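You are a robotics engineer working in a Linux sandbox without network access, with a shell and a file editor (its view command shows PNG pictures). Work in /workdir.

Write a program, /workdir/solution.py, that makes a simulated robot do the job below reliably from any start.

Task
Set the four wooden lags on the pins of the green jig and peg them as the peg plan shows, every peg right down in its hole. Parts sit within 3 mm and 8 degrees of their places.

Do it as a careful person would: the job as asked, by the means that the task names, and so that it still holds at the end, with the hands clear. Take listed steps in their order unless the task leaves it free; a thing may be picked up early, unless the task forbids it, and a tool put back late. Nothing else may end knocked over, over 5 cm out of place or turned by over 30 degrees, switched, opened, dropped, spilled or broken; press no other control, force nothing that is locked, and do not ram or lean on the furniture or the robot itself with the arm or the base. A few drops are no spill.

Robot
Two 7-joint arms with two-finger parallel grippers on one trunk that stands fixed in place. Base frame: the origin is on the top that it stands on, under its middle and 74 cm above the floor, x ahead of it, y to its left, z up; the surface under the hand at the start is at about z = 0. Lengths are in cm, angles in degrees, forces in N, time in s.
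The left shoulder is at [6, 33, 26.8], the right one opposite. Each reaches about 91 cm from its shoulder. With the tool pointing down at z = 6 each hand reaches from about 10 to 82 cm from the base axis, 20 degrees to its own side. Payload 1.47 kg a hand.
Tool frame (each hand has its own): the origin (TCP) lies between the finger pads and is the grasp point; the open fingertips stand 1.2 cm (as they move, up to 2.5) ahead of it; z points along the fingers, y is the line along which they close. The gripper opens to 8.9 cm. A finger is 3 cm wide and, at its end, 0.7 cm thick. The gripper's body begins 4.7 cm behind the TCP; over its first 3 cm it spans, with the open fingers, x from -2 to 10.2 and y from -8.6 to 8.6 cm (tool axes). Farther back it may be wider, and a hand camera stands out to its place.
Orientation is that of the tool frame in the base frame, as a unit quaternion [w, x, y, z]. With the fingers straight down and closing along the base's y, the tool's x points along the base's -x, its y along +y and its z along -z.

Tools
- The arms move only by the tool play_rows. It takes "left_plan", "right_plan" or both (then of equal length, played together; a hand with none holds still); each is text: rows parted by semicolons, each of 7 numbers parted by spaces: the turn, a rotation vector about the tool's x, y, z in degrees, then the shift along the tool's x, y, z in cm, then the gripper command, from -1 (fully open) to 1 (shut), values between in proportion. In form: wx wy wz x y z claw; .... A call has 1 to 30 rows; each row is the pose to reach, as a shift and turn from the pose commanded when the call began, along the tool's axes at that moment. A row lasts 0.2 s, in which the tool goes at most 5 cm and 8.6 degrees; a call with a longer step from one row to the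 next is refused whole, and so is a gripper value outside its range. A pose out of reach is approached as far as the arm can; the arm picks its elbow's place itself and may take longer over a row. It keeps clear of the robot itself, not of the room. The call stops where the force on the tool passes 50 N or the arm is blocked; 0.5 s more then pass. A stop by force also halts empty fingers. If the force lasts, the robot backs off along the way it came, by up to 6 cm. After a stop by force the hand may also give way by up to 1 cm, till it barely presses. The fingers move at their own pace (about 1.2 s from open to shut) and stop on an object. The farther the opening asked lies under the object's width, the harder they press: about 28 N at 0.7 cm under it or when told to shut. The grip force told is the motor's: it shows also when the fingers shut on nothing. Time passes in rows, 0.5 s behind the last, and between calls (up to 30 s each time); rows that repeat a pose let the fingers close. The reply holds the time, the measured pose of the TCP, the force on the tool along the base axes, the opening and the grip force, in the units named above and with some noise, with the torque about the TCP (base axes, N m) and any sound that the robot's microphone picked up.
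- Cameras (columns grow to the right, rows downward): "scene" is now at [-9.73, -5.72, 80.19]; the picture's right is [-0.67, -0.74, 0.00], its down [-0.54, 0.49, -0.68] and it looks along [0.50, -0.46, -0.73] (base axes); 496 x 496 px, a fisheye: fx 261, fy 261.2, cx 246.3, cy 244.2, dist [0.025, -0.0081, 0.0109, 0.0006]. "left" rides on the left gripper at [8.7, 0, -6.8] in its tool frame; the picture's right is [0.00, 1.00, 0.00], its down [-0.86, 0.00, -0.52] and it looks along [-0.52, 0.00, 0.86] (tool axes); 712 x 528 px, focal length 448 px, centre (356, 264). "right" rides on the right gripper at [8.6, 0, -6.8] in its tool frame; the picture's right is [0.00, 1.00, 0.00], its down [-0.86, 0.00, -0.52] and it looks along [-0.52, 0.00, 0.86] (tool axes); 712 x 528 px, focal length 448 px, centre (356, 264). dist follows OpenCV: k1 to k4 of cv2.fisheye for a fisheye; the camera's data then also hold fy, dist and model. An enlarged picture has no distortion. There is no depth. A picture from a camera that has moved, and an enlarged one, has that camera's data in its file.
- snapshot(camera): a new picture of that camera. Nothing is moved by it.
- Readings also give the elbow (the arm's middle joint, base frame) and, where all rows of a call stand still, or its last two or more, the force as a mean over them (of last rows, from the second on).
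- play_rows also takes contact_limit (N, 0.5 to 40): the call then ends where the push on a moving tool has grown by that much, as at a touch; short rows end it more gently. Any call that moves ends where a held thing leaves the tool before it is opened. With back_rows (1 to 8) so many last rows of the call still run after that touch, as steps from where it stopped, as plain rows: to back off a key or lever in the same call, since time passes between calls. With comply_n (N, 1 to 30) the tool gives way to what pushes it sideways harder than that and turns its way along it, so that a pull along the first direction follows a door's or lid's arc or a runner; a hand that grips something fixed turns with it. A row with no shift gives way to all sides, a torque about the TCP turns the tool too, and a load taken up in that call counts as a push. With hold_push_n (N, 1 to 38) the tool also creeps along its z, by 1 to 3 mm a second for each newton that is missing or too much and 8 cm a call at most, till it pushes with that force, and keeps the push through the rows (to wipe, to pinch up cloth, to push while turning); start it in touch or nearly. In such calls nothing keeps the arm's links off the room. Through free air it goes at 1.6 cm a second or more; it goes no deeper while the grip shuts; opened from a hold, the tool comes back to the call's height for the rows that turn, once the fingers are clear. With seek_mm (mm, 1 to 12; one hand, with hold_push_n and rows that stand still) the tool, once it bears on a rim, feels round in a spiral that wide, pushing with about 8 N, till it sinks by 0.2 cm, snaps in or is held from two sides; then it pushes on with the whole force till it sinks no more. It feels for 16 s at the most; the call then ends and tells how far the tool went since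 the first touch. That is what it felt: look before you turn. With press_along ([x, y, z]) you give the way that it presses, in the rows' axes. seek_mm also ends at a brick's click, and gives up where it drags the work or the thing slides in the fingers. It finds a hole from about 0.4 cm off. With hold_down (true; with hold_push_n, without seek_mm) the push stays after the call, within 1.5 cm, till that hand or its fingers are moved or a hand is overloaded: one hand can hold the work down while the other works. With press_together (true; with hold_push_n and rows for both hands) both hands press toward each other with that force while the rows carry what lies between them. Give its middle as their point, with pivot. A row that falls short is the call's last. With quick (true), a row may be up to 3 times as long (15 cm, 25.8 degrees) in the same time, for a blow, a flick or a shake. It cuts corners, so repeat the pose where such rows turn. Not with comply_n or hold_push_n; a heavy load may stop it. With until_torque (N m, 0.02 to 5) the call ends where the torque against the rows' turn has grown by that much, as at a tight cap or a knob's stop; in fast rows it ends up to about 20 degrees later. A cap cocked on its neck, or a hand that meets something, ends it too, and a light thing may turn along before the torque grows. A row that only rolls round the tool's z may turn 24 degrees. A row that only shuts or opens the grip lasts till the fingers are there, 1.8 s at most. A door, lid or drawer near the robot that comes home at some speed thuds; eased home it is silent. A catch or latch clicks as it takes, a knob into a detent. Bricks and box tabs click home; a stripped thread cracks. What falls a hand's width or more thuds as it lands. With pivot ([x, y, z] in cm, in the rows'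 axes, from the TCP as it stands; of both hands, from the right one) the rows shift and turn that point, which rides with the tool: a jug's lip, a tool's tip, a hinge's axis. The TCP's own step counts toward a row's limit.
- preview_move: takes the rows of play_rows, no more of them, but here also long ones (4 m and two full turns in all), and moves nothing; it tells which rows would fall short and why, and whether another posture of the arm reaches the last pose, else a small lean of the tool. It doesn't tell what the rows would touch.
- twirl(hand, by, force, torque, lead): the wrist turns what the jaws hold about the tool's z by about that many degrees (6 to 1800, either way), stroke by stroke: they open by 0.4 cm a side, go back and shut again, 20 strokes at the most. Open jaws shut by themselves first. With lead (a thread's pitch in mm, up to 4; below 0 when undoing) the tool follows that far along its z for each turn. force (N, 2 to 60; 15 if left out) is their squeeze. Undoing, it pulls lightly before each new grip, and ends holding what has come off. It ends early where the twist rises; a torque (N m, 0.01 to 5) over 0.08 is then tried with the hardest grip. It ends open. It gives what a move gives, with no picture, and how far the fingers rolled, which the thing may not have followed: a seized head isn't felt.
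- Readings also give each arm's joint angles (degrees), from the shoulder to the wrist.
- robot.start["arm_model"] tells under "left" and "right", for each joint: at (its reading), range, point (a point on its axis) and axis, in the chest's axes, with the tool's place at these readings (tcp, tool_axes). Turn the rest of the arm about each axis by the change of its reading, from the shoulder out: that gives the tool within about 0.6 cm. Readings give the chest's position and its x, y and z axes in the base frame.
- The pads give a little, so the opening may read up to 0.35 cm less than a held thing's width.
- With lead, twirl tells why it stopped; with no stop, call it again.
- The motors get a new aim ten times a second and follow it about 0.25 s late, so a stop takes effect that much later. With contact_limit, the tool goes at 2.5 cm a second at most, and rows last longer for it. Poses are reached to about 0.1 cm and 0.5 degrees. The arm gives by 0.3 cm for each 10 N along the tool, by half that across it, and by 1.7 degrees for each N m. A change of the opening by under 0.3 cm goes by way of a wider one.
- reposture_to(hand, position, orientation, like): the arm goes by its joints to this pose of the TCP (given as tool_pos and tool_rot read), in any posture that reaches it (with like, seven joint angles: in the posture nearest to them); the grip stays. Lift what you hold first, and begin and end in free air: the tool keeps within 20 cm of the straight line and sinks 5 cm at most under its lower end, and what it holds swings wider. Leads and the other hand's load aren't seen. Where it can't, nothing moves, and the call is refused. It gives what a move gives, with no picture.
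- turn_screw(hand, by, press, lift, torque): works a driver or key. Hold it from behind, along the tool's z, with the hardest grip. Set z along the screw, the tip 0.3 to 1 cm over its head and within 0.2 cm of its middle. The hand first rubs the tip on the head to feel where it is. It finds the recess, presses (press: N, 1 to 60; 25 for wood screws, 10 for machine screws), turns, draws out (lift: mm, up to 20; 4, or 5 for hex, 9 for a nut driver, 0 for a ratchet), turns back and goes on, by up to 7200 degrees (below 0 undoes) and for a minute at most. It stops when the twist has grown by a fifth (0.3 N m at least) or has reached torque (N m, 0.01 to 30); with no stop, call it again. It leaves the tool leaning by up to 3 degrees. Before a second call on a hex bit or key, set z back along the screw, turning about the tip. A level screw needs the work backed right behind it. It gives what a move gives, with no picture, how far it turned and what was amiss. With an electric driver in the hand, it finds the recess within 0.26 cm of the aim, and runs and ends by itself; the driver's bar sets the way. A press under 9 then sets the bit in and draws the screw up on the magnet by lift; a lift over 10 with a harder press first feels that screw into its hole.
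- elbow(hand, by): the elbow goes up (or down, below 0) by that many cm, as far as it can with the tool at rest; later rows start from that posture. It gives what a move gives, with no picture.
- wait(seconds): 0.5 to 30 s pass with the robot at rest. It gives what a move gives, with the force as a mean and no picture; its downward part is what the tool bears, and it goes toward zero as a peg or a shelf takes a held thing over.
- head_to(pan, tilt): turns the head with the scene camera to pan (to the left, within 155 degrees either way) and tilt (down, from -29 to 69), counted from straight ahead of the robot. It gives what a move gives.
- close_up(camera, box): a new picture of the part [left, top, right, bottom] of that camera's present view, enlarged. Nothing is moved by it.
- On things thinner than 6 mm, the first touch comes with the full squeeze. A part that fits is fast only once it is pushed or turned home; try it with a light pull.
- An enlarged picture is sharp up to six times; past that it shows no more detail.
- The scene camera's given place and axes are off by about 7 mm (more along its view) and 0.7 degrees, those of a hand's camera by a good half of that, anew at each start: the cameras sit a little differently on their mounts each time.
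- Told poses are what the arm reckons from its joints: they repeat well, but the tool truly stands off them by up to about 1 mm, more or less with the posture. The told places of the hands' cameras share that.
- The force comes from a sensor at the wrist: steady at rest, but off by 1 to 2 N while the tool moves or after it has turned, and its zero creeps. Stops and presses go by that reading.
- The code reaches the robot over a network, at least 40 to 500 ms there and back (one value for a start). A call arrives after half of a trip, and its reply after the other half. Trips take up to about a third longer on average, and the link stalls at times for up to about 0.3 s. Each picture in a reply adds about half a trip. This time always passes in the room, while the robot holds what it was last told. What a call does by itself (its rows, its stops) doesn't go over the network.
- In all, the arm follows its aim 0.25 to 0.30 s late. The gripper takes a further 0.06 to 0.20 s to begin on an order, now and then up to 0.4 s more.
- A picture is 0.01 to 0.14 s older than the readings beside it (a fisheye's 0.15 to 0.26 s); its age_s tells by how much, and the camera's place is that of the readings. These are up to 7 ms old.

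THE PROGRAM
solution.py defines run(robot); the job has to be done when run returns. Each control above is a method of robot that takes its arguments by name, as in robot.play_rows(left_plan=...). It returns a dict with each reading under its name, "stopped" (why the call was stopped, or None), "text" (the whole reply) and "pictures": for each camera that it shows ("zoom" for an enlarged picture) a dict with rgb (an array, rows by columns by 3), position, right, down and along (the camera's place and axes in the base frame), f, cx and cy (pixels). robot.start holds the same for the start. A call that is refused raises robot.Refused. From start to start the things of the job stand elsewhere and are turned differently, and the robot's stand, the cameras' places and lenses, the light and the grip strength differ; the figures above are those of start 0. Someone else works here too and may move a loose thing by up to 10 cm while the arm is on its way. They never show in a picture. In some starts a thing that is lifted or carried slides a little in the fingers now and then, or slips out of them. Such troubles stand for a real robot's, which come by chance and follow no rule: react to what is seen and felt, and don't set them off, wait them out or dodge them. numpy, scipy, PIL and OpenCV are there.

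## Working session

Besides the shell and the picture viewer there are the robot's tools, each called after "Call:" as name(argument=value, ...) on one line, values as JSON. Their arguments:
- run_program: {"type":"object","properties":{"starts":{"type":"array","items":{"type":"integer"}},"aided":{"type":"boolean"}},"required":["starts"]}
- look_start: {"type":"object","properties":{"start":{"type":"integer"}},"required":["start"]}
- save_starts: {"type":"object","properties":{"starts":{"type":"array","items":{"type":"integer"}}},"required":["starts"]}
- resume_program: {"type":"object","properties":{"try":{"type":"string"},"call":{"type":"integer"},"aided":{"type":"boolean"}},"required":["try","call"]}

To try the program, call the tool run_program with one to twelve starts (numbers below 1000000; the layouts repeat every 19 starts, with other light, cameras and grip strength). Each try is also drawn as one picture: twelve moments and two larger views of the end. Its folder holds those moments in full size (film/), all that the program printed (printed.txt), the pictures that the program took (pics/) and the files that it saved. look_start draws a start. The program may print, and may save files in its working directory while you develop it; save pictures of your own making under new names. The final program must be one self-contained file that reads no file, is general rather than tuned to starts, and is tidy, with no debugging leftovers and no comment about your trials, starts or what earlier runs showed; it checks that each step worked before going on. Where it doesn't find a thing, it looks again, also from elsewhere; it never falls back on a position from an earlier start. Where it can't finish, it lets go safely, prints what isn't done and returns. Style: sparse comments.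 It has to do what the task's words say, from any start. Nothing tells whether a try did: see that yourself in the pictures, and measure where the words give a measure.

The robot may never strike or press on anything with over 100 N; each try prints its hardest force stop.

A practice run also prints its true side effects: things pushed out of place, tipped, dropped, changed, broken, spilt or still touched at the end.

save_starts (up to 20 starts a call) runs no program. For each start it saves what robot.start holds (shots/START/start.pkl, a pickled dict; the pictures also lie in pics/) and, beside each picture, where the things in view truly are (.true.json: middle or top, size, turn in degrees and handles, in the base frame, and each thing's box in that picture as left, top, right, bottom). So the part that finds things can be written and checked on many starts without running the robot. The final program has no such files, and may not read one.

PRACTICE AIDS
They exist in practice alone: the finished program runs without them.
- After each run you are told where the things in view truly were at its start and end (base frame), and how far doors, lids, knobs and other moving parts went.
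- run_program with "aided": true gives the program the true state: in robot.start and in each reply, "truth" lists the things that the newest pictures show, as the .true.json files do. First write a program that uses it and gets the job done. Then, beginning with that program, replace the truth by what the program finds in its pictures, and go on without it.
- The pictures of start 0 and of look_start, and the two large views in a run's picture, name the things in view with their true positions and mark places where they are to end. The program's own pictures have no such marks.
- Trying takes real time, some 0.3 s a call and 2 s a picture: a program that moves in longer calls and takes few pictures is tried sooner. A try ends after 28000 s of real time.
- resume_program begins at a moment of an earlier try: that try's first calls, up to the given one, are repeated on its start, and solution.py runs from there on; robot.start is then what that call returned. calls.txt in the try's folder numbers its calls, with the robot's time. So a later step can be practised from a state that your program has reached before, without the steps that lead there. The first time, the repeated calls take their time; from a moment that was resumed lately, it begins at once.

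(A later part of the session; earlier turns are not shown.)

```bash
cd /workdir; cat dev/src/f_find.py
```

```text
# Finding things

def tints(picture):
    """How yellow, how green and how warm each pixel is."""
    r, g, b = cv2.GaussianBlur(picture.rgb, (0, 0), 0.9).transpose(2, 0, 1) + 3
    return (g - b) / (g + b), (g - np.maximum(r, b)) / (g + r), (r - b) / (r + b)


def hues(picture):
    """Logarithms of green over red, of green over blue and of green, for each pixel."""
    r, g, b = np.log(cv2.GaussianBlur(picture.rgb, (0, 0), 1.2) + 3).transpose(2, 0, 1)
    return np.dstack([g - r, g - b, g])


def window(size):
    return np.ones((int(size) | 1,) * 2, np.uint8)


def patches(mask, area):
    contours, _ = cv2.findContours(mask.astype(np.uint8), cv2.RETR_LIST, cv2.CHAIN_APPROX_NONE)
    return [contour[:, 0] for contour in contours if cv2.contourArea(contour) > area]


def peaks(picture, image, size, least):
    """The pixels where an image has its local maxima, the highest first."""
    mask = (image == cv2.dilate(image, window(size))) & (image > least) & (picture.free > 0)
    return np.argwhere(mask)[np.argsort(-image[mask]), ::-1]


def rectangle(picture, contour, z):
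    """The frame, length and width of the level rectangle round a patch."""
    (x, y), (a, b), angle = cv2.minAreaRect(picture.on_level(contour, z)[:, :2].astype(np.float32))
    return level(x, y, 0, angle + 90 * (a < b)), max(a, b), min(a, b)


def find_jig(pictures):
    found = []
    for picture in pictures:
        yellow, _, warm = tints(picture)
        for contour in (c for limit in (0.3, 0.37, 0.45, 0.52) for c in patches(yellow * picture.free > limit, 150)):
            stripe, length, width = rectangle(picture, contour, PLATE_TOP)
            if not (6 < length < 17.5 and 0.5 < width < 1.7):
                continue
            for end, yaw in itertools.product((1, -1), (0, 180)):
                guess = stripe @ level(end * (STRIPE_HALF[0] - length / 2), yaw=yaw) @ level(y=-STRIPE_AT)
                plate = place(guess, squares(9, 2) * [1, 1.2, 1] + PLATE_TOP * UP)
                if np.mean((sample(warm, picture.pixels(plate)) < 0.12) & picture.sees(plate)) > 0.5:
                    found.append(fit([picture], JIG, fit([picture], JIG_RIM, guess, RAISED, 1).frame, RAISED))
    jig = best_of(found)
    return levelled(jig.frame, 0) if jig.share > 0.55 else None


def calibrate(pictures, jig):
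    """Finds how the camera really sits on the hand, from views of the jig; returns the jig's fit."""
    eye = pictures[0].eye
    guesses = np.vstack([shifted(jig @ level(yaw=yaw), squares(2, 0.2)) for yaw in (-1, 0, 1)])
    frames = [fit([p], JIG, likeliest([p], JIG_RIM, guesses, 0.2).frame, FREE, 0.5).frame for p in pictures]
    for _ in range(3):
        found = [edges(picture, JIG, frame, 0.12) for picture, frame in zip(pictures, frames)]

        def errors(v):
            doubt = untwist(eye.correction @ twist(v[:6])) * [0.5, 0.5, 0.2, 0.6, 0.6, 0.9]
            return np.r_[misfit(pictures, found, jig @ level(v[6], v[7], 0, v[8]), twist(v[:6])), np.tile(doubt, 100)]

        step = solve(errors, 9)
        eye.correction, jig = eye.correction @ twist(step[:6]), jig @ level(step[6], step[7], 0, step[8])
        frames = [jig] * len(pictures)
    return fit(pictures, JIG, jig, reach=0.15)


def find_rack(pictures):
    found = []
    for picture in pictures:
        _, green, warm = tints(picture)
        for limit in (0.06, 0.11, 0.16, 0.21, 0.26):
            grey = cv2.morphologyEx(((warm < limit) & (green < 0.03)) * picture.free, cv2.MORPH_OPEN, window(5))
            for contour in patches(grey, 5000):
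                guess, length, width = rectangle(picture, contour, RACK_TOP)
                if abs(length - 2 * RACK_HALF[0]) < 2 and abs(width - 2 * RACK_HALF[1]) < 2:
                    found.append(fit([picture], RACK, guess, reach=0.9))
    rack = best_of(found)
    return rack.frame if rack.share > 0.6 else None


def find_card(picture):
    """The pose of the plan's green panel: x up its face, y to the left."""
    yellow, green, _ = tints(picture)
    corners = np.array([(1, 1, 0), (1, -1, 0), (-1, -1, 0), (-1, 1, 0)]) * np.r_[PANEL_HALF, 0]
    for green_limit, yellow_limit in ((0.03, 0.45), (0.0, 0.38), (0.06, 0.52)):
        mask = ((green > green_limit) | (yellow > yellow_limit)) * picture.free
        for contour in patches(cv2.morphologyEx(mask, cv2.MORPH_CLOSE, window(5)), 4000):
            hull = cv2.convexHull(contour)
            quad = cv2.approxPolyDP(hull, 0.03 * cv2.arcLength(hull, True), True)[:, 0]
            for first in range(4 * (len(quad) == 4)):
                rays = (np.roll(quad, first, 0) - picture.centre) / picture.focal
                _, spin, shift = cv2.solvePnP(corners, rays, np.eye(3), None)
                guess = picture.frame @ pose(shift.ravel(), cv2.Rodrigues(spin)[0])
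                if abs(guess[2, 1]) < 0.3 and guess[2, 0] > 0.5 and 5 < guess[2, 3] < 25:
                    card = fit([picture], PLAN, guess, FREE, 1.2)
                    if card.share > 0.7:
                        return card.frame
    return None


def read_plan(picture, card):
    """The kind of peg wanted in each hole, by row from the front and column from the stripe."""
    plan = {}
    for (row, x), (column, y) in itertools.product(enumerate(PLAN_ROWS), enumerate(PLAN_COLUMNS)):
        spots = place(card, np.vstack([disc(0.75, 0, x, y), slab((1.45, 0.8), [0], x, y)]))
        if not picture.sees(spots).all():
            return None
        colours = sample(picture.rgb, picture.pixels(spots))
        red, green, _ = np.median(colours[:-4], axis=0) / np.median(colours[-4:], axis=0)
        if green < 0.65:
            plan[row, column] = RED_PEG if red > 1.5 * green else BLACK_PEG
    return plan


def card_wedge(card):
    return Wedge(stump(levelled(card, 0) @ level(2.4, -3.6), (9.7, 21), 0, CARD_TOP), card)


def find_footprints(pictures, known):
    """Whatever else covers the bench, told by its colour from the wood."""
    cells = grid(np.arange(-5, 60, 0.5), np.arange(-100, 30, 0.5), [0]).reshape(130, -1, 3)
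    seen, bare = np.zeros((2, *cells.shape[:2]), bool)
    for picture in pictures:
        colours, shown = sample(hues(picture), picture.pixels(cells)), picture.sees(cells)
        green, yellow, light = (colours - np.median(colours[shown], axis=0)).transpose(2, 0, 1)
        seen |= shown
        bare |= shown & (green > -0.25) & (yellow - green > -0.17) & (light > -0.9)
    labels, _ = ndimage.label(seen & ~bare & (np.min([block.gap(cells) for block in known], axis=0) > 1.5))
    return Footprints(cKDTree(cells[(labels > 0) & (np.bincount(labels.ravel())[labels] > 28), :2]), TRAVEL_FLOOR)


def hole_spots(picture):
    """Where the picture has a dark spot as big as a lag's hole, taken to be at the height of a lag on the bench."""
    size = HOLE_RADIUS * picture.scale_at(LAG_HEIGHT)
    image = np.log(cv2.GaussianBlur(picture.rgb[..., 0], (0, 0), 0.3 * size) + 10)
    depth = cv2.GaussianBlur(cv2.morphologyEx(image, cv2.MORPH_BLACKHAT, window(2.8 * size)), (0, 0), 0.6 * size)
    return picture.on_level(peaks(picture, depth, 2.8 * size, 0.16), LAG_HEIGHT)


def lag_through(picture, spots, holes):
    """The pose, but for its roll, of a lag whose holes are seen at these spots."""
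    rays = unit(spots - picture.frame[:3, 3])
    across = np.eye(3) - rays[:, :, None] * rays[:, None]
    line = np.linalg.svd(np.concatenate([across, across * holes[:, None, None] / 10], 2).reshape(-1, 6))[2][-1]
    middle, along = line.reshape(2, 3) * 10 / norm(line[3:]) * np.sign(line[:3] @ rays[0])
    x, y = unit(along), unit(np.cross(UP, along))
    return pose(picture.frame[:3, 3] + middle, np.c_[x, y, np.cross(x, y)])


def hole_rows(picture):
    """Guesses at lags, from straight rows of evenly spaced spots."""
    spots = hole_spots(picture)
    tree, guesses = cKDTree(spots), {}
    ends = spots[tree.query_pairs(12, output_type='ndarray')].reshape(-1, 2, 3)
    ends = ends[norm(ends[:, 1] - ends[:, 0], axis=1) > 7.5]
    ends = ends[tree.query(np.linspace(ends[:, 0], ends[:, 1], 5))[0].max(0) < 0.3]
    for (a, b), first in itertools.product(ends, range(5)):
        shares = (HOLES - HOLES[first]) / (HOLES[first + 4] - HOLES[first])
        gaps, nearest = tree.query(a + shares[:, None] * (b - a))
        matched = (gaps < 0.8) & (abs(np.cross(spots[nearest] - a, unit(b - a))[:, 2]) < 0.35)
        if matched.sum() >= 7:
            row = tuple(np.where(matched, nearest, -1))
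            guesses[min(row, row[::-1])] = lag_through(picture, spots[nearest[matched]], HOLES[matched])
    return [guess for guess in guesses.values() if 0.3 < guess[2, 3] < 7 and abs(guess[2, 0]) < 0.5]


def lies_flat(part):
    return part.kind is LAG and np.allclose(part.frame[2], [0, 0, 1, LAG_HEIGHT])


def same_lag(picture, *lags):
    """Whether two lags lie on one line in the picture."""
    (a, b), (c, d) = (picture.on_level(picture.pixels(place(lag.frame, grid([-5, 5], [0], [0]))), 2) for lag in lags)
    return norm(a + b - c - d) < 24 and abs(np.cross([c - a, d - a], unit(b - a))[:, 2]).max() < 1.5


def lags_by_holes(picture):
    """Lags that show their holes, the plainest first. Those flat on the bench are exact, the others guesses."""
    fits = []
    for guess in hole_rows(picture):
        guess = likeliest([picture], LAG_FACE, [rolled(guess, angle) for angle in range(-60, 61, 15)], 0.15).frame
        lag = fit([picture], LAG_FACE, guess, FREE)
        middle = picture.on_level(picture.pixels(guess[:3, 3]), LAG_HEIGHT)
        flat = fit([picture], LAG_FACE, level(*middle, yaw_of(guess)))
        plain = (flat.share > 0.9 and lag.frame[2, 3] < LAG_HEIGHT + 0.35
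                 and picture.sees(place(flat.frame, grid(HOLES, [0], [0]))).sum() >= 8)
        fits.append(Fit(flat.frame, flat.share + 1) if plain else lag)
    return [Part(LAG, lag.frame) for lag in sorted(fits, key=lambda lag: -lag.share) if lag.share > 0.65]


def lags_on_edge(picture):
    """Guesses at lags that stand on a narrow side, from long straight edges."""
    least = 8 * picture.scale_at(3)
    red = cv2.GaussianBlur(90 * np.log(picture.rgb[..., 0] / 20 + 1), (0, 0), 1).astype(np.uint8)
    lines = cv2.HoughLinesP(cv2.Canny(red, 8, 20) * picture.free, 1, np.pi / 360, int(least / 2),
                            minLineLength=least, maxLineGap=8)
    fits = []
    for line, z in itertools.product([] if lines is None else lines, (2.6, 4)):
        a, b = picture.on_level(line.reshape(2, 2), z)
        edge = level(*(a + b) / 2, np.degrees(np.arctan2(b[1] - a[1], b[0] - a[0])))
        shifts = grid(np.arange(-7, 7.1, 0.25), [-LAG_HEIGHT / 2, LAG_HEIGHT / 2], [0])
        guess = likeliest([picture], LAG_EDGE[:1], shifted(edge, shifts @ edge[:3, :3].T), 0.25)
        if guess.share > 0.5 and picture.sees(place(guess.frame, slab((8, 0), [0]))).all():
            fits.append(fit([picture], LAG_EDGE[:1], guess.frame, PITCHED))
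    return [Part(LAG_ON_EDGE, lag.frame) for lag in sorted(fits, key=lambda lag: -lag.share)
            if lag.share > 0.75 and 1 < lag.frame[2, 3] < 7]


def confirm_lag(pictures, guess):
    """Fits a guess from the first picture to all of them; None if they don't bear it out."""
    ray = unit(guess.frame[:3, 3] - pictures[0].frame[:3, 3])
    steps = grid(np.arange(-1.6, 1.7, 0.2), np.arange(-5, 5.1, 0.25), [0]) @ [ray, guess.frame[:3, 0], UP]
    kinds = [(guess.kind, rolled(guess.frame, angle)) for angle in range(-45, 46, 15)]
    if guess.kind is LAG:
        kinds += [(LAG_ON_EDGE, frame @ end @ TO_EDGE) for _, frame in kinds for end in LAG.turns]
    rough = [(likeliest(pictures, kind.model, shifted(frame, steps), 0.25), kind)
             for kind, frame in kinds if tilt_of(frame) < 52]
    if not rough:
        return None
    lag, kind = max(rough, key=lambda pair: pair[0].share)
    lag = fit(pictures, kind.model, lag.frame, FREE)
    note('confirm', kind is LAG, lag.share, lag.frame[:3, 3], lag.frame[2, :3])
    if lag.share < 0.65:
        return None
    if kind is LAG and tilt_of(lag.frame) < 8 and lag.frame[2, 3] < LAG_HEIGHT + 0.25:
        lag = fit(pictures, LAG_FACE, levelled(lag.frame, LAG_HEIGHT))
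    return Part(kind, lag.frame)


def lag_on(pictures, seat, row):
    """The lag that sits right down on a row's pins, or None."""
    lag = fit(pictures, LAG_FACE, seat, PITCHED)
    back, here, ahead = sum(likeness(p, LAG_FACE, [lag.frame @ level(x) for x in (-2.35, 0, 2.35)]) for p in pictures)
    off = abs(place(lag.frame, LAG.balls[:, :3]) - place(seat, LAG.balls[:, :3])).max()
    note('seat', row, lag.share, off, here - max(back, ahead))
    seated = lag.share > 0.5 and off < 0.35 and here > max(back, ahead) - 0.1
    return Part(LAG, levelled(lag.frame, SEAT_TOP), row) if seated else None


def peg_view(picture, grey):
    """A copy of a picture that is dark only where it has a peg's black or red, judged against a grey."""
    green, yellow, light = (hues(picture) - grey).transpose(2, 0, 1)
    light = np.minimum(light + 8 * np.clip(green + 0.02, 0, 0.12) + 5 * np.clip(yellow - 0.1, 0, 0.2), 0)
    dark = cv2.morphologyEx(light * picture.free, cv2.MORPH_BLACKHAT, window(4.2 * picture.scale_at(2)))
    black = np.min([(dark - 0.3) / 0.2, (0.02 - green) / 0.04, (0.18 - yellow) / 0.12, (yellow + 0.3) / 0.1], axis=0)
    view = copy.copy(picture)
    view.rgb = np.dstack([100 - 25 * np.clip(np.maximum(black, (-green - 0.65) / 0.3) + 0.5, 0, 1)] * 3)
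    return view


def darkness(view):
    return (100 - view.rgb[..., 0]) / 25


def peg_cover(view, hidden):
    """How much of a peg's width round each pixel of a peg view is dark."""
    return cv2.GaussianBlur(np.where(view.free, darkness(view), np.float32(hidden)), (0, 0), 0.45 * view.scale_at(2))


def peg_spots(view):
    return peaks(view, peg_cover(view, 0), 2.5 * view.scale_at(2), 0.45)


def peg_colour(pictures, frame):
    colours = np.vstack([sample(picture.rgb, picture.pixels(place(frame, disc(0.3, -1)))) for picture in pictures])
    red, green, _ = np.median(colours, axis=0)
    return RED_PEG if red > 1.7 * green + 10 else BLACK_PEG


def peg_in(pictures, views, socket, name):
    """The peg that stands right down in a socket, or None."""
    guess = best_shift(pictures + views, PEG_HEAD, socket, 0.2, 0.1)
    if guess.share < 0.45:
        return None
    peg = fit(pictures, PEG_HEAD, guess.frame, MOVED if len(pictures) > 1 else SLID, 0.2)
    note('socket', name, guess.share, peg.share, peg.frame[:3, 3] - socket[:3, 3])
    if peg.share < 0.45 or distance(peg.frame, socket) > 0.3 or abs(peg.frame[2, 3] - socket[2, 3]) > 0.45:
        return None
    return Part(peg_colour(pictures, peg.frame), levelled(peg.frame, socket[2, 3]), name)


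def peg_edges(picture, view):
    """A copy of a peg view that holds, for each pixel, the doubled direction of its edge and how dark it is."""
    image = np.log(picture.rgb + 10) @ np.array([[1 / 3, -1, 0], [1 / 3, 1, 1], [1 / 3, 0, -1]])
    across, down = (ndimage.gaussian_filter(image, (1, 1, 0), order) for order in ((0, 1, 0), (1, 0, 0)))
    doubled = (across + 1j * down) ** 2
    strength = abs(doubled).sum(2) + 1e-9
    crest = np.sqrt(strength / cv2.dilate(strength, window(5))) * view.free
    way = ndimage.gaussian_filter(crest * doubled.sum(2) / (strength + 3 * np.median(strength)), 1.3)
    dark = cv2.dilate(cv2.GaussianBlur(darkness(view), (0, 0), 1.6), window(3))
    edge_map = copy.copy(view)
    edge_map.rgb = np.dstack([way.real, way.imag, dark]).astype(np.float32)
    return edge_map


def likeliest_peg(maps, frames):
    """The best of several nearby poses: that whose outline runs along edges and is dark inside."""
    scores = np.zeros(len(frames))
    for edge_map in maps:
        points, inward, _ = outline(edge_map, WHOLE_PEG, frames[len(frames) // 2])
        pixels = edge_map.pixels(carry(frames, balls_at(points))[..., :3])
        along = (sample(edge_map.rgb, pixels) @ [1, 1j, 0] * (inward @ [1, -1j]) ** 2).real
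        scores += (along * (0.2 + 0.8 * sample(edge_map.rgb, pixels + 5 * inward)[..., 2])).mean(1) / len(maps)
    return Fit(frames[scores.argmax()], scores.max())


def polish_peg(maps, peg):
    random, middle = np.random.default_rng(0), level(z=-(HEAD + SHANK) / 2)
    for spread in (1, 0.7, 0.5, 0.3, 0.2):
        nudges = np.vstack([np.zeros(6), random.normal(0, spread, (100, 6)) * [0.1, 0.1, 0.1, 6, 6, 0]])
        peg = likeliest_peg(maps, peg.frame @ middle @ [twist(nudge) for nudge in nudges] @ inv(middle))
    return peg


def confirm_peg(maps, heads, clutter):
    """The pose of a peg that rests on the clutter, in any attitude, with its head at one of these points; or None."""
    rough = []
    for tilt in range(0, 181, 15):
        for yaw in np.linspace(0, 360, int(23.5 * np.sin(np.radians(tilt))) + 1, endpoint=False):
            frames = shifted(pose(axes=turn(2, yaw) @ turn(1, tilt)) @ level(z=HEAD / 2), heads)
            frames = frames[abs(block_gap(carry(frames, BLACK_PEG.balls), clutter)) < 0.35]
            rough += [likeliest_peg(maps, frames)] if len(frames) else []
    if not rough:
        return None
    frame, score = best_of(polish_peg(maps, peg) for peg in sorted(rough, key=lambda peg: -peg.share)[:4])
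    slid = np.mean([likeliest_peg(maps, frame @ [level(z=z)]).share for z in (-0.8, -0.5, 0.5, 0.8)])
    inside = place(frame, np.vstack([disc(0.4, z) for z in (-0.4, -1, -1.6)]))
    dark = min(sample(edge_map.rgb, edge_map.pixels(inside))[:, 2].mean() for edge_map in maps)
    note('peg', score, score - slid, dark, (score - slid) * dark, place(frame, [0, 0, -1.65]), tilt_of(frame))
    return settled(frame, clutter) if (score - slid) * dark > 0.065 else None


def settled(frame, clutter):
    """A peg's pose, made level or upright if it nearly is, and brought to rest on the clutter."""
    tilt, bearing = tilt_of(frame), np.degrees(np.arctan2(frame[1, 2], frame[0, 2]))
    square = 90 * round(tilt / 90)
    axes = turn(2, bearing) @ turn(1, square if abs(tilt - square) < 6 else tilt)
    head = pose(place(frame, -HEAD / 2 * UP), axes)
    frames = shifted(head @ level(z=HEAD / 2), np.outer(np.arange(-0.2, 0.21, 0.02), UP))
    return frames[abs(block_gap(carry(frames, BLACK_PEG.balls), clutter)).argmin()]


def sunk_pegs(pictures, jig):
    """Points in the gaps between the lags that every picture shows less green than the jig's plate."""
    found = []
    for x in GAPS:
        points = place(jig, grid(x + np.linspace(-0.25, 0.25, 5), np.arange(-8.2, 8.3, 0.1), [2.3])).reshape(5, -1, 3)
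        greenest = np.full(points.shape[1], np.nan)
        for picture in pictures:
            green, shown = sample(hues(picture), picture.pixels(points))[..., 0].mean(0), picture.sees(points).all(0)
            if shown.mean() > 0.5:
                greenest = np.fmax(greenest, np.where(shown, green - np.percentile(green[shown], 70), np.nan))
        dip = ndimage.uniform_filter1d(np.nan_to_num(greenest).clip(-0.15), 15)
        note('gap', x, dip.min(), points[2, dip.argmin()])
        if dip.min() < -0.04:
            found.append(points[2, dip.argmin()])
    return found
```

```bash
cd /workdir; cat dev/src/g_bench.py
```

```text
# Keeping track of the bench

class Bench:
    """What is known to be where, and the looking that finds it out."""

    def __init__(self, arm, eye):
        self.arm, self.eye = arm, eye
        self.jig = self.rack = self.grey = self.others = None
        self.wanted = dict.fromkeys(range(len(ROWS)), LAG)
        self.parts = []
        self.dismissed, self.unfound = [], 0

    @property
    def placed(self):
        return {part.place: part for part in self.parts}

    @property
    def lags(self):
        return [part for part in self.parts if part.is_lag]

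    @property
    def pegs(self):
        return [part for part in self.parts if not part.is_lag]

    @property
    def all_seated(self):
        return all(row in self.placed for row in range(len(ROWS)))

    def undone(self):
        """The places that lack their part or hold a wrong one."""
        kinds = {part.place: part.kind for part in self.parts if part.place not in (None, IN_RACK)}
        return [name for name in {**self.wanted, **kinds} if kinds.get(name) is not self.wanted.get(name)]

    def lacking(self):
        """How many of the pegs that the plan needs are unaccounted for."""
        return sum(max(sum(wanted is kind for wanted in self.wanted.values())
                       - sum(peg.kind is kind for peg in self.pegs), 0) for kind in (BLACK_PEG, RED_PEG))

    def socket(self, name):
        """The pose of a part that is right down in a row or a hole."""
        if isinstance(name, int):
            return self.jig @ level(ROWS[name], 0, SEAT_TOP, -90)
        row, column = name
        return self.placed[row].frame @ level(HOLES[column + 1], 0, HEAD)

    def rack_sockets(self):
        """Those that are empty."""
        sockets = [] if self.rack is None else [pose(hole + HEAD * UP) for hole in place(self.rack, RACK_HOLES)]
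        return [socket for socket in sockets if all(distance(socket, peg.frame) > 1 for peg in self.pegs)]

    def landmark(self, name):
        """The model, the pose and the free axes of what shows where a place is."""
        if isinstance(name, int):
            return JIG, self.jig, FLAT
        if name == IN_RACK:
            holes = [place(inv(self.rack), socket[:3, 3]) for socket in self.rack_sockets()]
            return [Shape(disc(HOLE_RADIUS, RACK_TOP, x, y), DARK, 16) for x, y, _ in holes], self.rack, SLID
        holes = [shape for column, shape in enumerate(LAG_HOLES[1:-1]) if (name[0], column) not in self.placed]
        return LAG_FACE[:1] + holes, self.placed[name[0]].frame, FLAT

    def fixtures(self):
        return ([stump(self.jig, JIG_HALF, 0, PLATE_TOP)]
                + [stump(self.jig @ level(y=y), RAIL_HALF, 0, RAIL_TOP) for y in PINS]
                + ([] if self.rack is None else [stump(self.rack, RACK_HALF, 0, RACK_TOP)]))

    def clutter(self, but=None):
        """The low things that the fingers have to miss, the bench itself first."""
        pins = [stump(self.jig @ pose(pin), (0, 0), 0.4, PIN_TOP) for pin in grid(ROWS, PINS, [0])]
        return ([stump(level(), (999, 999), 0, 0)] + self.fixtures() + pins
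                + [part.block for part in self.parts if part is not but])

    def around(self, radius, bearing, z=0):
        return self.arm.chain.shoulder * [1, 1, 0] + radius * direction(bearing, 90) + z * UP

    def sweep(self, near=None, height=44):
        """Views from above all round the arm; those near a point first, if one is given."""
        stops = [(26, -55), (26, 0), (26, 55), (36, 30), (34, -30), (22, 85), (38, 60), (22, -95), (36, -75), (20, 30),
                 (20, -28), (36, 0), (48, 42)]
        spots = sorted((self.around(*stop) for stop in stops), key=lambda spot: near is None or norm(spot - near))
        return self.eye.views(*[(spot, height) for spot in spots])

    def get_bearings(self):
        """Finds the jig and reads the plan; returns the wide pictures that it took."""
        pictures = []
        for picture in self.sweep():
            pictures.append(picture)
            if len(pictures) >= 3 and (jig := find_jig(pictures[-3:])) is not None:
                break
        else:
            raise Setback('the jig is not to be seen')
        note('jig', jig[:2, 3], yaw_of(jig))
        card = self.read_card(jig)
        beyond_rack = [stump(jig @ level(0, -72), (40, 30), 0, 18), stump(jig @ level(25, -62), (15, 30), 0, CARD_TOP)]
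        self.arm.tall_things = [card_wedge(card)] + beyond_rack
        self.arm.floor, self.arm.far_edge = TRAVEL_FLOOR, card[0, 3] + 5
        close = [picture for height, heading, slant in ((22, 0, 25), (28, 90, 0), (28, -90, 0))
                 for picture in self.eye.views((jig[:3, 3] + PLATE_TOP * UP, height, 0, slant),
                                               headings=heading + np.arange(-20, 21, 20))]
        found = calibrate(close + [p for p in pictures if p.sees(place(jig, slab((6, 8), [1]))).all()], jig)
        note('calibrated', found.share, found.frame[:2, 3], yaw_of(found.frame), untwist(self.eye.correction))
        if len(close) < 2 or found.share < 0.5:
            self.eye.correction = np.eye(4)
            raise Setback('the views of the jig do not agree')
        self.jig, self.rack = found.frame, find_rack(pictures)
        self.others = find_footprints(pictures, self.fixtures() + self.arm.stands + self.arm.tall_things[:1])
        return pictures

    def read_card(self, jig):
        behind = place(jig, [24, 0, 0]) - self.arm.chain.shoulder
        for swing in (-4, -20, 12, -40, 32, -60, 52):
            bearing = np.degrees(np.arctan2(behind[1], behind[0])) + swing
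            for picture in self.eye.views((self.around(41, bearing, 11), 47, bearing + 180, 30), headings=[bearing]):
                card = find_card(picture)
                if card is not None and (plan := read_plan(picture, card)):
                    note('card', card[:3, 3], yaw_of(card), ''.join(f'{r}{c}{v.name[0]} ' for (r, c), v in plan.items()))
                    self.wanted = {**dict.fromkeys(range(len(ROWS)), LAG), **plan}
                    return card
        raise Setback('the peg plan is not to be seen')

    def take_stock(self):
        """Looks afresh at what is done and at where the other parts are."""
        last_spot = self.arm.aim[:3, 3] * [1, 1, 0]
        hints = [place(peg.frame, -HEAD / 2 * UP) for peg in self.pegs if peg.place is None]
        if self.jig is None:
            wide, close = self.get_bearings()[::-1], []
            last_spot = self.jig[:3, 3] if self.rack is None else self.rack[:3, 3]
        else:
            wide, close = self.eye.views((last_spot, 42), (place(self.jig, [0, 14, 0]), 44)), self.check_jig()
        self.seek_lags(itertools.chain(wide, self.sweep(place(self.jig, [3, 26, 0]))))
        if self.lacking():
            self.seek_strays(close + self.check_rack(), hints + self.sunk_pegs(close), last_spot)
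        self.mind_heights()
        note('STOCK', self.lacking(), *[f'{p.kind.name[0]}{"E" * (p.kind is LAG_ON_EDGE)}{p.middle.round(1)}t{tilt_of(p.frame):.0f}{p.place or ""}' for p in self.parts if p.place is None], 'rack', sum(p.place == IN_RACK for p in self.parts), 'undone', len(self.undone()))

    def mind_heights(self):
        self.arm.floor = max([TRAVEL_FLOOR] + [part.top + 0.5 for part in self.parts])

    def pair(self, frame):
        pictures = list(self.eye.views(*[(frame[:3, 3], 32, yaw_of(frame) + side, 13) for side in (0, 180)]))
        if len(pictures) < 2:
            raise NoWay('no viewpoint is in reach')
        return pictures

    def check_jig(self):
        pictures = self.pair(self.jig)
        seated = {lag.place: lag for lag in self.lags if lag.place is not None}
        self.parts = []
        for row in range(len(ROWS)):
            lag = lag_on(pictures, self.socket(row), row)
            # A loose lag may hide one that is seated.
            self.parts += filter(None, [lag or (seated.get(row) if len(seated) < len(ROWS) else None)])
        views = [] if self.grey is None else [self.peg_view(picture) for picture in pictures]
        for hole in itertools.product(self.placed, range(len(PLAN_COLUMNS))):
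            self.parts += filter(None, [peg_in(pictures, views, self.socket(hole), hole)])
        return pictures

    def check_rack(self):
        sweep = self.sweep()
        while True:
            pictures = [] if self.rack is None else self.pair(self.rack)
            if pictures and (rack := fit(pictures, RACK, self.rack, reach=0.9)).share > 0.5:
                break
            if (picture := next(sweep, None)) is None:
                raise Setback('the peg rack is not to be seen')
            self.rack = find_rack([picture])
        self.rack = rack.frame
        note('rack', rack.share)
        top = place(self.rack, squares(5, 0.5) + RACK_TOP * UP)
        self.grey = np.median(np.vstack([sample(hues(picture), picture.pixels(top)) for picture in pictures]), axis=0)
        views = [self.peg_view(picture) for picture in pictures]
        self.parts += filter(None, [peg_in(pictures, views, socket, IN_RACK) for socket in self.rack_sockets()])
        return pictures

    def seek_lags(self, pictures):
        taken = []
        while len(self.lags) < len(ROWS) and (picture := next(pictures, None)):
            taken.append(picture)
            self.add_lags(picture, lags_by_holes(picture))
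            for picture in taken if len(taken) == 4 else taken[4:][-1:]:
                self.add_lags(picture, lags_on_edge(picture))

    def add_lags(self, picture, guesses):
        tried = []
        for guess in guesses:
            if (len(self.lags) == len(ROWS) or self.arm.tall_things[0].gap(guess.middle) < 0
                    or any(same_lag(picture, lag, guess) for lag in self.lags + tried)):
                continue
            tried.append(guess)
            note('guess', guess.kind is LAG, lies_flat(guess), guess.middle, yaw_of(guess.frame))
            if not lies_flat(guess):
                sides = [(guess.middle, 34, yaw_of(guess.frame) + side, 36) for side in (90, -90)]
                guess = confirm_lag([picture, *self.eye.views(*sides)], guess)
            if guess and not any(same_lag(picture, lag, guess) for lag in self.lags):
                self.parts.append(guess)

    def without_pegs(self, picture, but=None):
        return picture.without(place(peg.frame, PEG_HEAD[0].corners) for peg in self.pegs if peg is not but)

    def sunk_pegs(self, pictures):
        return sunk_pegs([self.without_pegs(picture) for picture in pictures], self.jig) if self.all_seated else []

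    def peg_edges(self, picture, but=None):
        return peg_edges(picture, self.without_pegs(peg_view(picture, self.grey), but))

    def peg_view(self, picture):
        """Leaves out what is known to look dark: pegs, gaps between lags, rails, the arm's foot, the rack's sides."""
        shades = [place(self.jig, slab((0.8, LAG_HALF[0]), [SEAT_TOP], x))
                  for row, x in enumerate(GAPS) if {row, row + 1} <= set(self.placed)]
        shades += [place(self.jig, slab((2.9, RAIL_HALF[1]), [PLATE_TOP, RAIL_TOP], x, y))
                   for row, x in enumerate(ROWS) if row not in self.placed for y in PINS]
        for axis in () if self.rack is None else (0, 1):
            side, camera = slab(RACK_HALF, [0, RACK_TOP]), place(inv(self.rack), picture.frame[:3, 3])[axis]
            if abs(camera) > RACK_HALF[axis]:
                shades.append(place(self.rack, side[side[:, axis] * camera > 0]))
        foot = disc(7.1, 0.5, *self.arm.chain.shoulder[:2])
        return self.without_pegs(peg_view(picture, self.grey)).without(shades + [foot])

    def seek_strays(self, pictures, hints, last_spot):
        """Searches ever farther for pegs that are neither in the rack nor in a hole."""
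        channel = place(self.jig, [0, -JIG_HALF[1] - 1, 0])
        pictures = itertools.chain(pictures, self.eye.views((channel, 34)), self.sweep(last_spot, 34))
        heights = np.arange(0.6, 5.5, 0.2)
        lines = itertools.chain([grid([x], [y], heights) for x, y, _ in hints],
                                (np.array([picture.on_level(pixel, z) for z in heights])
                                 for picture in pictures for pixel in peg_spots(self.peg_view(picture))))
        while self.lacking() > self.unfound and (line := next(lines, None)) is not None:
            known = [peg.block for peg in self.pegs if peg.place is None] + self.dismissed + [self.others]
            in_reach = line[0, 0] > BENCH_EDGE and norm(line[0] - self.around(0, 0)) < 62
            if in_reach and block_gap(balls_at(line), known + self.arm.stands + self.arm.tall_things) > 0:
                self.examine(line)
        self.unfound = self.lacking()

    def examine(self, line):
        """Looks closely along a line of points that may pass through a peg."""
        clutter = self.clutter()
        spot = line[np.argmax(block_gap(balls_at(line)[:, None], clutter) > 0.5)]
        note('examine', spot)
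        pictures = list(self.eye.views(*[(spot, 21, bearing, 27) for bearing in (0, 120, 240)], blocks=clutter))
        frame = self.peg_near(pictures, line, spot) if len(pictures) > 1 else None
        if frame is None:
            self.dismissed.append(stump(pose(spot), (0, 0), 1, spot[2] + 1))
        else:
            self.parts.append(Part(peg_colour(pictures, frame), frame))

    def peg_near(self, pictures, line, spot):
        clutter = self.clutter()
        heads = np.unique((np.vstack([point + squares(1.4, 0.2) for point in line]) * 5).round(), axis=0) / 5
        heads = heads[block_gap(balls_at(heads)[:, None], clutter + self.arm.stands) > 0.4]
        cover = sum(sample(peg_cover(self.peg_view(picture), 0.6), picture.pixels(heads)) for picture in pictures)
        maps = [self.peg_edges(picture) for picture in pictures]
        frame = confirm_peg(maps, heads[np.argsort(-cover)[:1200]], clutter)
        for point in self.sunk_pegs(pictures) if frame is None else ():
            if norm((point - spot)[:2]) < 2.5:
                return level(*point[:2], PLATE_TOP, yaw_of(self.jig) + 90) @ level(HEAD / 2) @ LYING
        return frame
```

```bash
cd /workdir; cat dev/src/h_job.py
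```

```text
# The job

Reach = namedtuple('Reach', 'cost part frame joints')
Move = namedtuple('Move', 'cost grip up down')
NO_MOVE = Move(np.inf, None, None, None)
MOST_STEPS, MOST_SEARCHES, MOST_UNDOINGS, MOST_SETBACKS_IN_A_ROW = 90, 3, 14, 8


def cheapest(options):
    return min(options, key=lambda option: option.cost)


def load_of(kind, hold):
    """A held part as balls in the tool frame, with room for it to swing a little."""
    balls = carry(inv(hold), kind.balls)
    balls[:, 3] += 0.12 * np.maximum(norm(balls[:, :3], axis=1) - 5, 0)
    return balls


class Job:
    def __init__(self, robot):
        self.arm = Arm(robot)
        self.eye = Eye(robot, self.arm)
        self.bench = Bench(self.arm, self.eye)
        self.held = self.grip = None
        self.failures, self.undoings = [], 0

    # Choosing the next move

    def sockets(self, part):
        """The open places on the jig that want such a part, the most cramped first."""
        bench = self.bench
        names = [name for name, kind in bench.wanted.items() if kind is part.kind and name not in bench.placed]
        if not part.is_lag and not bench.all_seated:
            return []
        goals = [Part(part.kind, bench.socket(name), name) for name in names]
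        return sorted(goals, key=lambda goal: distance(goal.frame, self.arm.column.frame))

    def rack_holes(self, part):
        return [] if part.is_lag else [Part(part.kind, frame, IN_RACK, 4) for frame in self.bench.rack_sockets()]

    def clearings(self, part):
        """Free places on the bench from which a part will be easy to take again."""
        arm, bench = self.arm, self.bench
        spots = [bench.around(radius, bearing) for radius in (28, 33, 38, 43) for bearing in range(-60, 71, 10)]
        frames = np.array([level(*spot, yaw) @ rest for spot in spots for yaw in range(0, 360, 30)
                           for rest in part.kind.rests])
        room = block_gap(carry(frames, part.kind.balls), bench.clutter(part)[1:] + arm.tall_things + [bench.others])
        costs = np.maximum(7 - room, 0) + norm(frames[:, :3, 3] - bench.jig[:3, 3], axis=1) / 10
        goals = [Part(part.kind, frames[k], None, costs[k]) for k in np.argsort(costs)[:72] if room[k] > 1.5]
        for goal in goals:
            if tilt_of(goal.frame) > 80:
                righting = next(grip for grip in part.kind.grips if grip.short)
                goal.cost += 2 * arm.best_posture(goal.frame @ righting.hold, righting.opening)[0] - 4
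        return [goal for goal in goals if np.isfinite(goal.cost)]

    def digging(self, peg):
        """A peg that can't be had beside a lag is freed by taking that lag off, after its pegs."""
        bench = self.bench
        rows = [[part for part in bench.pegs if isinstance(part.place, tuple) and part.place[0] == lag.place] + [lag]
                for lag in bench.lags if lag.place is not None and lag.block.beside(peg.middle) < 2.5]
        for *pegs, lag in sorted(rows, key=lambda parts: len(parts) + 2 * (parts[-1].place == 0)):
            for part in pegs or [lag]:
                yield [part], self.rack_holes(part) or self.clearings(part)

    def chores(self):
        """Parts that could be moved and where to, the most pressing first."""
        bench = self.bench
        spare = [part for part in bench.parts if bench.wanted.get(part.place) is not part.kind]
        spare.sort(key=lambda part: (part.place == IN_RACK, -round(part.top), distance(part.frame, bench.jig)))
        lags, pegs = [part for part in spare if lies_flat(part)], [part for part in spare if not part.is_lag]
        for part in spare:
            if part not in lags and (part.is_lag or bench.fixtures()[0].beside(part.middle) < 0):
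                yield [part], self.sockets(part) + self.rack_holes(part)
                yield [part], self.clearings(part)
                if not part.is_lag and self.undoings < MOST_UNDOINGS:
                    yield from self.digging(part)
        for seat in self.sockets(lags[0]) if lags else []:
            yield lags, [seat]
        for lag in lags:
            yield [lag], self.clearings(lag)
        holes = {hole.place: hole for peg in pegs for hole in self.sockets(peg)}
        for hole in sorted(holes.values(), key=lambda hole: distance(hole.frame, self.arm.column.frame)):
            yield from (([peg], self.sockets(peg) if peg.place is None else [hole])
                        for peg in pegs if peg.kind is hole.kind)
        for peg in (peg for peg in pegs if peg.place != IN_RACK):
            yield [peg], self.rack_holes(peg)
            yield [peg], self.clearings(peg)

    def roomy(self, parts, grip, opening, clutter, short=0):
        """The poses of the parts, as they look alike, in which the hand has room; each with its cost."""
        owners = [part for part in parts for _ in part.kind.turns]
        frames = np.reshape([part.frame @ spin @ level(z=short) for part in parts for spin in part.kind.turns], (-1, 4, 4))
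        tools, hand = frames @ grip.hold, hand_balls(opening)
        index = np.flatnonzero((tools[:, 2, 2] < -0.4) & (abs(tools[:, 2, 1]) < 0.75))
        index = index[block_gap(carry(tools[index], hand), clutter) > 0.05]
        tools = tools[index]
        room = np.min([block_gap(carry(backed(tools, height), hand), clutter) for height in (0.25, 1.2, 2.5)], axis=0)
        costs = 8 * np.maximum(0.35 - room, 0) + 5 * np.clip(0.5 - block_gap(carry(tools, hand), [self.bench.others]), 0, 2)
        for failure in self.failures:
            costs += 5 * (abs(place(failure, 4 * np.eye(3)) - carry(tools, balls_at(4 * np.eye(3)))[..., :3]).max((1, 2)) < 1.5)
        return sorted((Reach(cost + owners[k].cost, owners[k], frames[k], None)
                       for k, cost in zip(index[room > 0.05], costs[room > 0.05])), key=lambda reach: reach.cost)

    def reachable(self, options, grip, opening):
        """Those that the arm gets to, with its posture above each."""
        arm, found = self.arm, []
        for option in options[:400]:
            tool = option.frame @ grip.hold
            cost, joints = arm.best_posture(tool, opening)
            if joints is not None:
                above = arm.over(tool, opening, load_of(option.part.kind, grip.hold))
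                _, joints = arm.best_posture(above, opening, joints)
            if joints is not None:
                found.append(option._replace(cost=option.cost + cost, joints=joints))
            if len(found) == 40:
                break
        return found

    def plan(self, part, goals, best):
        """The cheapest way to bring a part to one of the goals, unless the best so far is cheaper."""
        clutter = self.bench.clutter(part) + self.arm.tall_things
        loose = [other.block for other in self.bench.parts if other.place is None and other is not part]
        goals = [goal for goal in goals if all(block_gap(carry(raised(goal.frame, height), part.kind.balls), loose) > 0.05
                                               for height in (0, 1, 2, 3))]
        for grip in part.kind.grips:
            if grip.cost + 1.5 > best.cost:
                break
            ups = self.roomy([part], grip, grip.opening, clutter)
            downs = ups and self.roomy(goals, grip, grip.release, clutter, grip.short)
            ups = downs and self.reachable(ups, grip, grip.opening)
            for up, down in itertools.product(ups, ups and self.reachable(downs, grip, grip.release)):
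                swing = abs(up.joints - down.joints).max() / 120 + abs(up.joints - self.arm.joints).max() / 240
                best = cheapest([best, Move(grip.cost + up.cost + down.cost + swing, grip, up, down)])
        return best

    def next_move(self):
        for parts, goals in self.chores():
            best = NO_MOVE
            for part in parts if goals else []:
                best = self.plan(part, goals, best)
            if best is not NO_MOVE:
                return best
        return None

    # Handling

    def hover(self, tool, like):
        arm = self.arm
        for _ in range(3):
            _, joints = arm.best_posture(arm.over(tool, arm.opening, arm.load), arm.opening, like)
            if joints is None:
                break
            try:
                arm.travel(joints)
            except NoWay:
                continue
            return self.eye.snap()
        raise NoWay('the hand cannot get over the place')

    def sight(self, picture, part, frame):
        """Where exactly a part lies that is expected at this pose."""
        if part.is_lag:
            seen, share = fit([picture], part.kind.model, frame, reach=0.5)
        elif part.place is None:
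            seen, share = likeliest_peg([self.bench.peg_edges(picture, part)], shifted(frame, squares(0.3, 0.03)))
            share *= 3
        else:
            seen, share = fit([picture], PEG_HEAD, best_shift([picture], PEG_HEAD, frame, 0.5, 0.05).frame, SLID, 0.12)
        note('sight', share, seen[:3, 3] - frame[:3, 3])
        if share < (0.65 if part.kind is LAG else 0.3) or distance(seen, frame) > 0.7:
            raise Setback(f'the {part.kind.name} is not where it was')
        return seen

    def take(self, up, grip):
        arm, part = self.arm, up.part
        arm.set_opening(grip.opening)
        self.failures.append(up.frame @ grip.hold)
        frame = self.sight(self.hover(up.frame @ grip.hold, up.joints), part, up.frame)
        tool = frame @ grip.hold
        arm.glide(backed(tool, max(arm.aim[2, 3] - tool[2, 3] - 0.5, 0)))
        if arm.feel(tool, 8) > 0.25:
            raise Setback('the fingers met something on their way down')
        if part.is_lag:
            self.sight(self.eye.snap(), part, frame)
        arm.set_opening(0)
        note('gripped', arm.opening, arm.reading['right_finger_force'], arm.reading['right_wrist_force'])
        if not grip.width - 0.4 < arm.opening < grip.width + 0.25:
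            raise Setback(f'the fingers did not close on the {part.kind.name}')
        self.bench.parts.remove(part)
        self.undoings += self.bench.wanted.get(part.place) is part.kind
        self.held, self.grip, arm.load = part, grip, load_of(part.kind, grip.hold)
        if part.is_lag and not lies_flat(part):
            self.lift_gently(2.2)
        self.bench.mind_heights()
        arm.rise()
        self.failures.pop()

    def lift_gently(self, height):
        if self.arm.feel(raised(self.arm.aim, height), 18) > 0.5:
            self.arm.release(self.grip.release)
            raise Setback(f'the {self.held.kind.name} is caught')

    def check_hold(self, picture):
        """Measures how a lag sits in the fingers, since it may have slid."""
        if self.held.kind is not LAG:
            return
        seen = fit([picture], LAG_FACE, picture.tool @ inv(self.grip.hold), PITCHED, 0.6)
        if seen.share < 0.85:
            pivots = [picture.tool @ twist([0, 0, 1.8, 0, pitch, 0]) @ level(z=-1.8) @ inv(self.grip.hold)
                      for pitch in range(-30, 31, 5)]
            slides = grid(np.arange(-1.2, 1.3, 0.15), [0], np.arange(-0.9, 1, 0.3))
            guesses = [likeliest([picture], LAG_FACE, shifted(T, slides @ T[:3, :3].T), 0.15) for T in pivots]
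            seen = best_of(fit([picture], LAG_FACE, guess.frame, PITCHED) for guess in guesses)
        note('held', seen.share, untwist(self.grip.hold @ inv(picture.tool) @ seen.frame))
        if seen.share > 0.6:
            self.grip = self.grip._replace(hold=inv(seen.frame) @ picture.tool)
            self.arm.load = load_of(LAG, self.grip.hold)

    def line_up(self, picture, down, clearance):
        """Brings the held part just over its place, as the picture shows both; returns how far off that place is."""
        arm, (model, mark, free) = self.arm, self.bench.landmark(down.part.place)
        self.check_hold(picture)
        seen = fit([picture], model, mark, free, 0.25)
        note('mark', seen.share, untwist(inv(mark) @ seen.frame)[[0, 1, 5]])
        error = seen.frame @ inv(mark) if seen.share > 0.3 else np.eye(4)
        tool = error @ down.frame @ self.grip.hold
        if (arm.best_posture(tool, arm.opening, arm.joints)[1] is None
                or block_gap(carry(tool, hand_balls(arm.opening)), self.bench.clutter()) < -0.1):
            raise NoWay(f'the {self.held.kind.name} sits too far askew in the fingers')
        arm.glide(raised(tool, max(arm.aim[2, 3] - tool[2, 3], clearance)), raised(tool, clearance))
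        return error

    def insert(self, picture, down):
        """Lowers the held part into its place, feeling round where it lands on a rim; returns where that place is."""
        arm = self.arm
        clearance, slack = (2.3, 0.25) if self.held.is_lag else (SHANK + 0.7, 0.85 - self.grip.short)
        for _ in range(3):
            error = self.line_up(picture, down, clearance)
            if self.held.is_lag:
                error = self.line_up(self.eye.snap(), down, clearance)
            tool = error @ down.frame @ self.grip.hold
            arm.feel(raised(tool, -0.8), 6)
            note('down', arm.measured()[2, 3] - tool[2, 3], arm.reading['right_wrist_force'])
            for tries_left in (2, 1, 0):
                if arm.measured()[2, 3] - tool[2, 3] < slack:
                    return error @ down.part.frame
                if tries_left:
                    arm.feel_round(14, 0.4)
                    note('seek', arm.measured()[:3, 3] - tool[:3, 3], arm.reading['stopped'])
            self.lift_gently(1)
            arm.rise()
            picture = self.eye.snap()
        raise Setback(f'the {self.held.kind.name} does not go into its place')

    def put(self, down):
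        """Brings the held part to a goal; tells whether it is then known to be there."""
        arm, goal = self.arm, down.part
        self.failures.append(down.frame @ self.grip.hold)
        aside = level() if goal.is_lag or goal.place is None else level(-1)
        picture = self.hover(down.frame @ aside @ self.grip.hold, down.joints)
        if goal.place is None:
            self.check_hold(picture)
            tool = down.frame @ self.grip.hold
            arm.glide(arm.over(tool, arm.opening, arm.load), backed(tool, 2))
            self.let_go(backed(tool, -1))
            self.failures.pop()
            self.bench.parts.append(goal)
            return False
        frame = self.insert(picture, down)
        self.failures.pop()
        arm.release(self.grip.release)
        arm.glide(raised(arm.aim, max(5 * goal.is_lag, arm.over(arm.aim, arm.opening)[2, 3] - arm.aim[2, 3])))
        picture = self.eye.snap()
        part = lag_on([picture], frame, goal.place) if goal.is_lag else peg_in([picture], [], frame, goal.place)
        if part is None:
            raise Setback(f'the {goal.kind.name} does not seem to be in its place')
        self.bench.parts.append(part)
        return True

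    def let_go(self, toward):
        self.arm.feel(toward, 5)
        self.arm.release(self.grip.release)
        self.arm.rise()

    def recover(self):
        """Sets aside what is still held, then withdraws."""
        if len(self.arm.load):
            with contextlib.suppress(Setback):
                self.check_hold(self.eye.snap())
                self.arm.rise()
                downs = self.roomy(self.clearings(self.held), self.grip, self.grip.release, self.bench.clutter()[1:])
                if downs := self.reachable(downs, self.grip, self.grip.release):
                    self.put(cheapest(downs))
        self.withdraw()

    def withdraw(self):
        """Lowers anything held till it rests, lets go and takes the hand up."""
        arm = self.arm
        if len(arm.load):
            self.let_go(raised(arm.aim, -arm.aim[2, 3]))
        if arm.claw == 1 and arm.opening > 0.3:
            arm.release(arm.opening + 0.6)
        arm.floor = max(arm.floor, TRAVEL_FLOOR + 3)
        arm.rise()

    def work(self):
        """Moves one part after another, and looks afresh when in doubt and before it stops."""
        bench, sure, searches, setbacks = self.bench, False, 0, 0
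        for _ in range(MOST_STEPS):
            try:
                if not sure:
                    bench.take_stock()
                if move := self.next_move():
                    note('MOVE', move.up.part.kind.name, move.up.part.middle, '->', move.down.part.place, move.down.part.middle, 'cost', move.cost, 'grip', move.grip.cost, move.grip.hold[:3, 3], move.down.joints.round())
                    self.take(move.up, move.grip)
                    sure, setbacks = self.put(move.down), 0
                    continue
                searches += not sure
                if not sure and (not bench.undone() or searches == MOST_SEARCHES):
                    return
                bench.dismissed, bench.unfound = [], 0
            except (Setback, self.arm.robot.Refused) as setback:
                note('SETBACK', setback)
                print(f'Setback: {setback}.')
                with contextlib.suppress(Setback, self.arm.robot.Refused):
                    self.recover()
                setbacks += 1
                if setbacks == MOST_SETBACKS_IN_A_ROW:
                    return
            sure = False


def run(robot):
    job = Job(robot)
    try:
        job.arm.park_left()
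        job.work()
    except Exception as error:
        note('ERROR', __import__('traceback').format_exc())
        print(f'Stopped by {error!r}.')
        with contextlib.suppress(Setback, robot.Refused):
            job.withdraw()
    undone = [f'lag {name + 1}' if isinstance(name, int) else f'hole {name[1] + 1} of lag {name[0] + 1}'
              for name in job.bench.undone()]
    print(f"Not done: {', '.join(undone)}." if undone else 'All lags are on their pins and pegged as the plan shows.')
```

```bash
cd /workdir; ls runs/ | tail -30; ls runs/018_start105 | head -20; grep -n -B8 -A3 "SETBACK" runs/018_start105/notes.txt | cut -c1-200 | head -70
```

```text
013_start13
013_start14
013_start16
014_start12
014_start13
014_start15
014_start17
014_start18
015_start11
015_start2
015_start3
015_start9
016_start0
016_start1
016_start2
016_start5
017_start1
017_start2
017_start4
017_start7
018_start100
018_start101
018_start102
018_start103
018_start104
018_start105
018_start106
018_start107
018_start108
018_start109
calls.txt
film
film.png
log.pkl
notes.txt
pics
printed.txt
solution.py
84-[232s c144 p40] mark 0.93 [-0.09 -0.09 -0.05]
85-[236s c146 p40] down -0.02 [-0.3, -0.1, 0.8]
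86-[238s c149 p41] socket (0, 4) 0.63 1.00 [0.02 0.03 0.  ]
87-[238s c149 p41] MOVE black peg [ 20.99 -64.57   2.15] -> (1, 2) [ 20.92 -40.79   3.35] cost 1.55 grip 0 [-0.71  0.    1.21] [ -53.  -25.   -2.  164.   20.   72. -156.]
88-[247s c153 p42] sight 0.97 [ 0.04 -0.    0.  ]
89-[253s c156 p42] gripped 1.33 28.20 [0.0, 0.2, -0.1]
90-[256s c159 p43] mark 0.88 [-0.07 -0.03  0.09]
91-[260s c161 p43] down -0.05 [-0.2, 0.1, 0.5]
92:[263s c164 p44] SETBACK the black peg does not seem to be in its place
93-[269s c170 p46] seat 0 0.75 0.11 0.20
94-[269s c170 p46] seat 1 0.83 0.12 0.18
95-[269s c170 p46] seat 2 0.97 0.13 0.19
--
118-[286s c183 p50] mark 0.95 [ 0.04  0.03 -0.01]
119-[290s c185 p50] down 0.00 [-0.4, 0.1, 0.7]
120-[292s c188 p51] socket (0, 6) 0.96 1.00 [0.   0.01 0.  ]
121-[292s c188 p51] MOVE black peg [ 25.   -64.59   2.15] -> (2, 2) [ 25.11 -40.72   3.35] cost 0.42 grip 0 [-0.71  0.    1.21] [ -41.  -16.   -3.  157.   20.   70. -156.]
122-[298s c192 p52] sight 0.97 [0.05 0.04 0.  ]
123-[303s c195 p52] gripped 1.27 27.70 [0.1, -0.1, -0.1]
124-[306s c198 p53] mark 0.87 [-0.01  0.01  0.07]
125-[310s c200 p53] down 0.06 [-0.1, -0.1, 0.6]
126:[312s c203 p54] SETBACK the black peg does not seem to be in its place
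127-[319s c209 p56] seat 0 0.69 0.09 0.19
128-[319s c209 p56] seat 1 0.84 0.10 0.19
129-[319s c209 p56] seat 2 0.91 0.11 0.20
--
170-[394s c264 p69] mark 0.78 [-0.07  0.04  0.11]
171-[398s c266 p69] down -0.04 [-0.5, 0.6, 0.9]
172-[401s c269 p70] socket (3, 0) 0.55 0.62 [0.03 0.06 0.  ]
173-[401s c269 p70] MOVE black peg [ 17.01 -68.57   2.15] -> (3, 3) [ 29.33 -43.11   3.35] cost 0.45 grip 0 [-0.71  0.    1.21] [ -43.  -13.   -4.  155.   30.   64. -146.]
174-[405s c272 p71] sight 0.95 [ 0.02 -0.06  0.  ]
175-[412s c275 p71] gripped 1.27 27.90 [0.0, 0.0, 0.4]
176-[416s c278 p72] mark 0.89 [ 0.03  0.05 -0.03]
177-[421s c280 p72] down -0.05 [-1.1, 0.8, 0.9]
178:[423s c283 p73] SETBACK the black peg does not seem to be in its place
179-[430s c289 p75] seat 0 0.68 0.14 0.21
180-[430s c289 p75] seat 1 0.77 0.14 0.17
181-[430s c289 p75] seat 2 0.76 0.15 0.19
```

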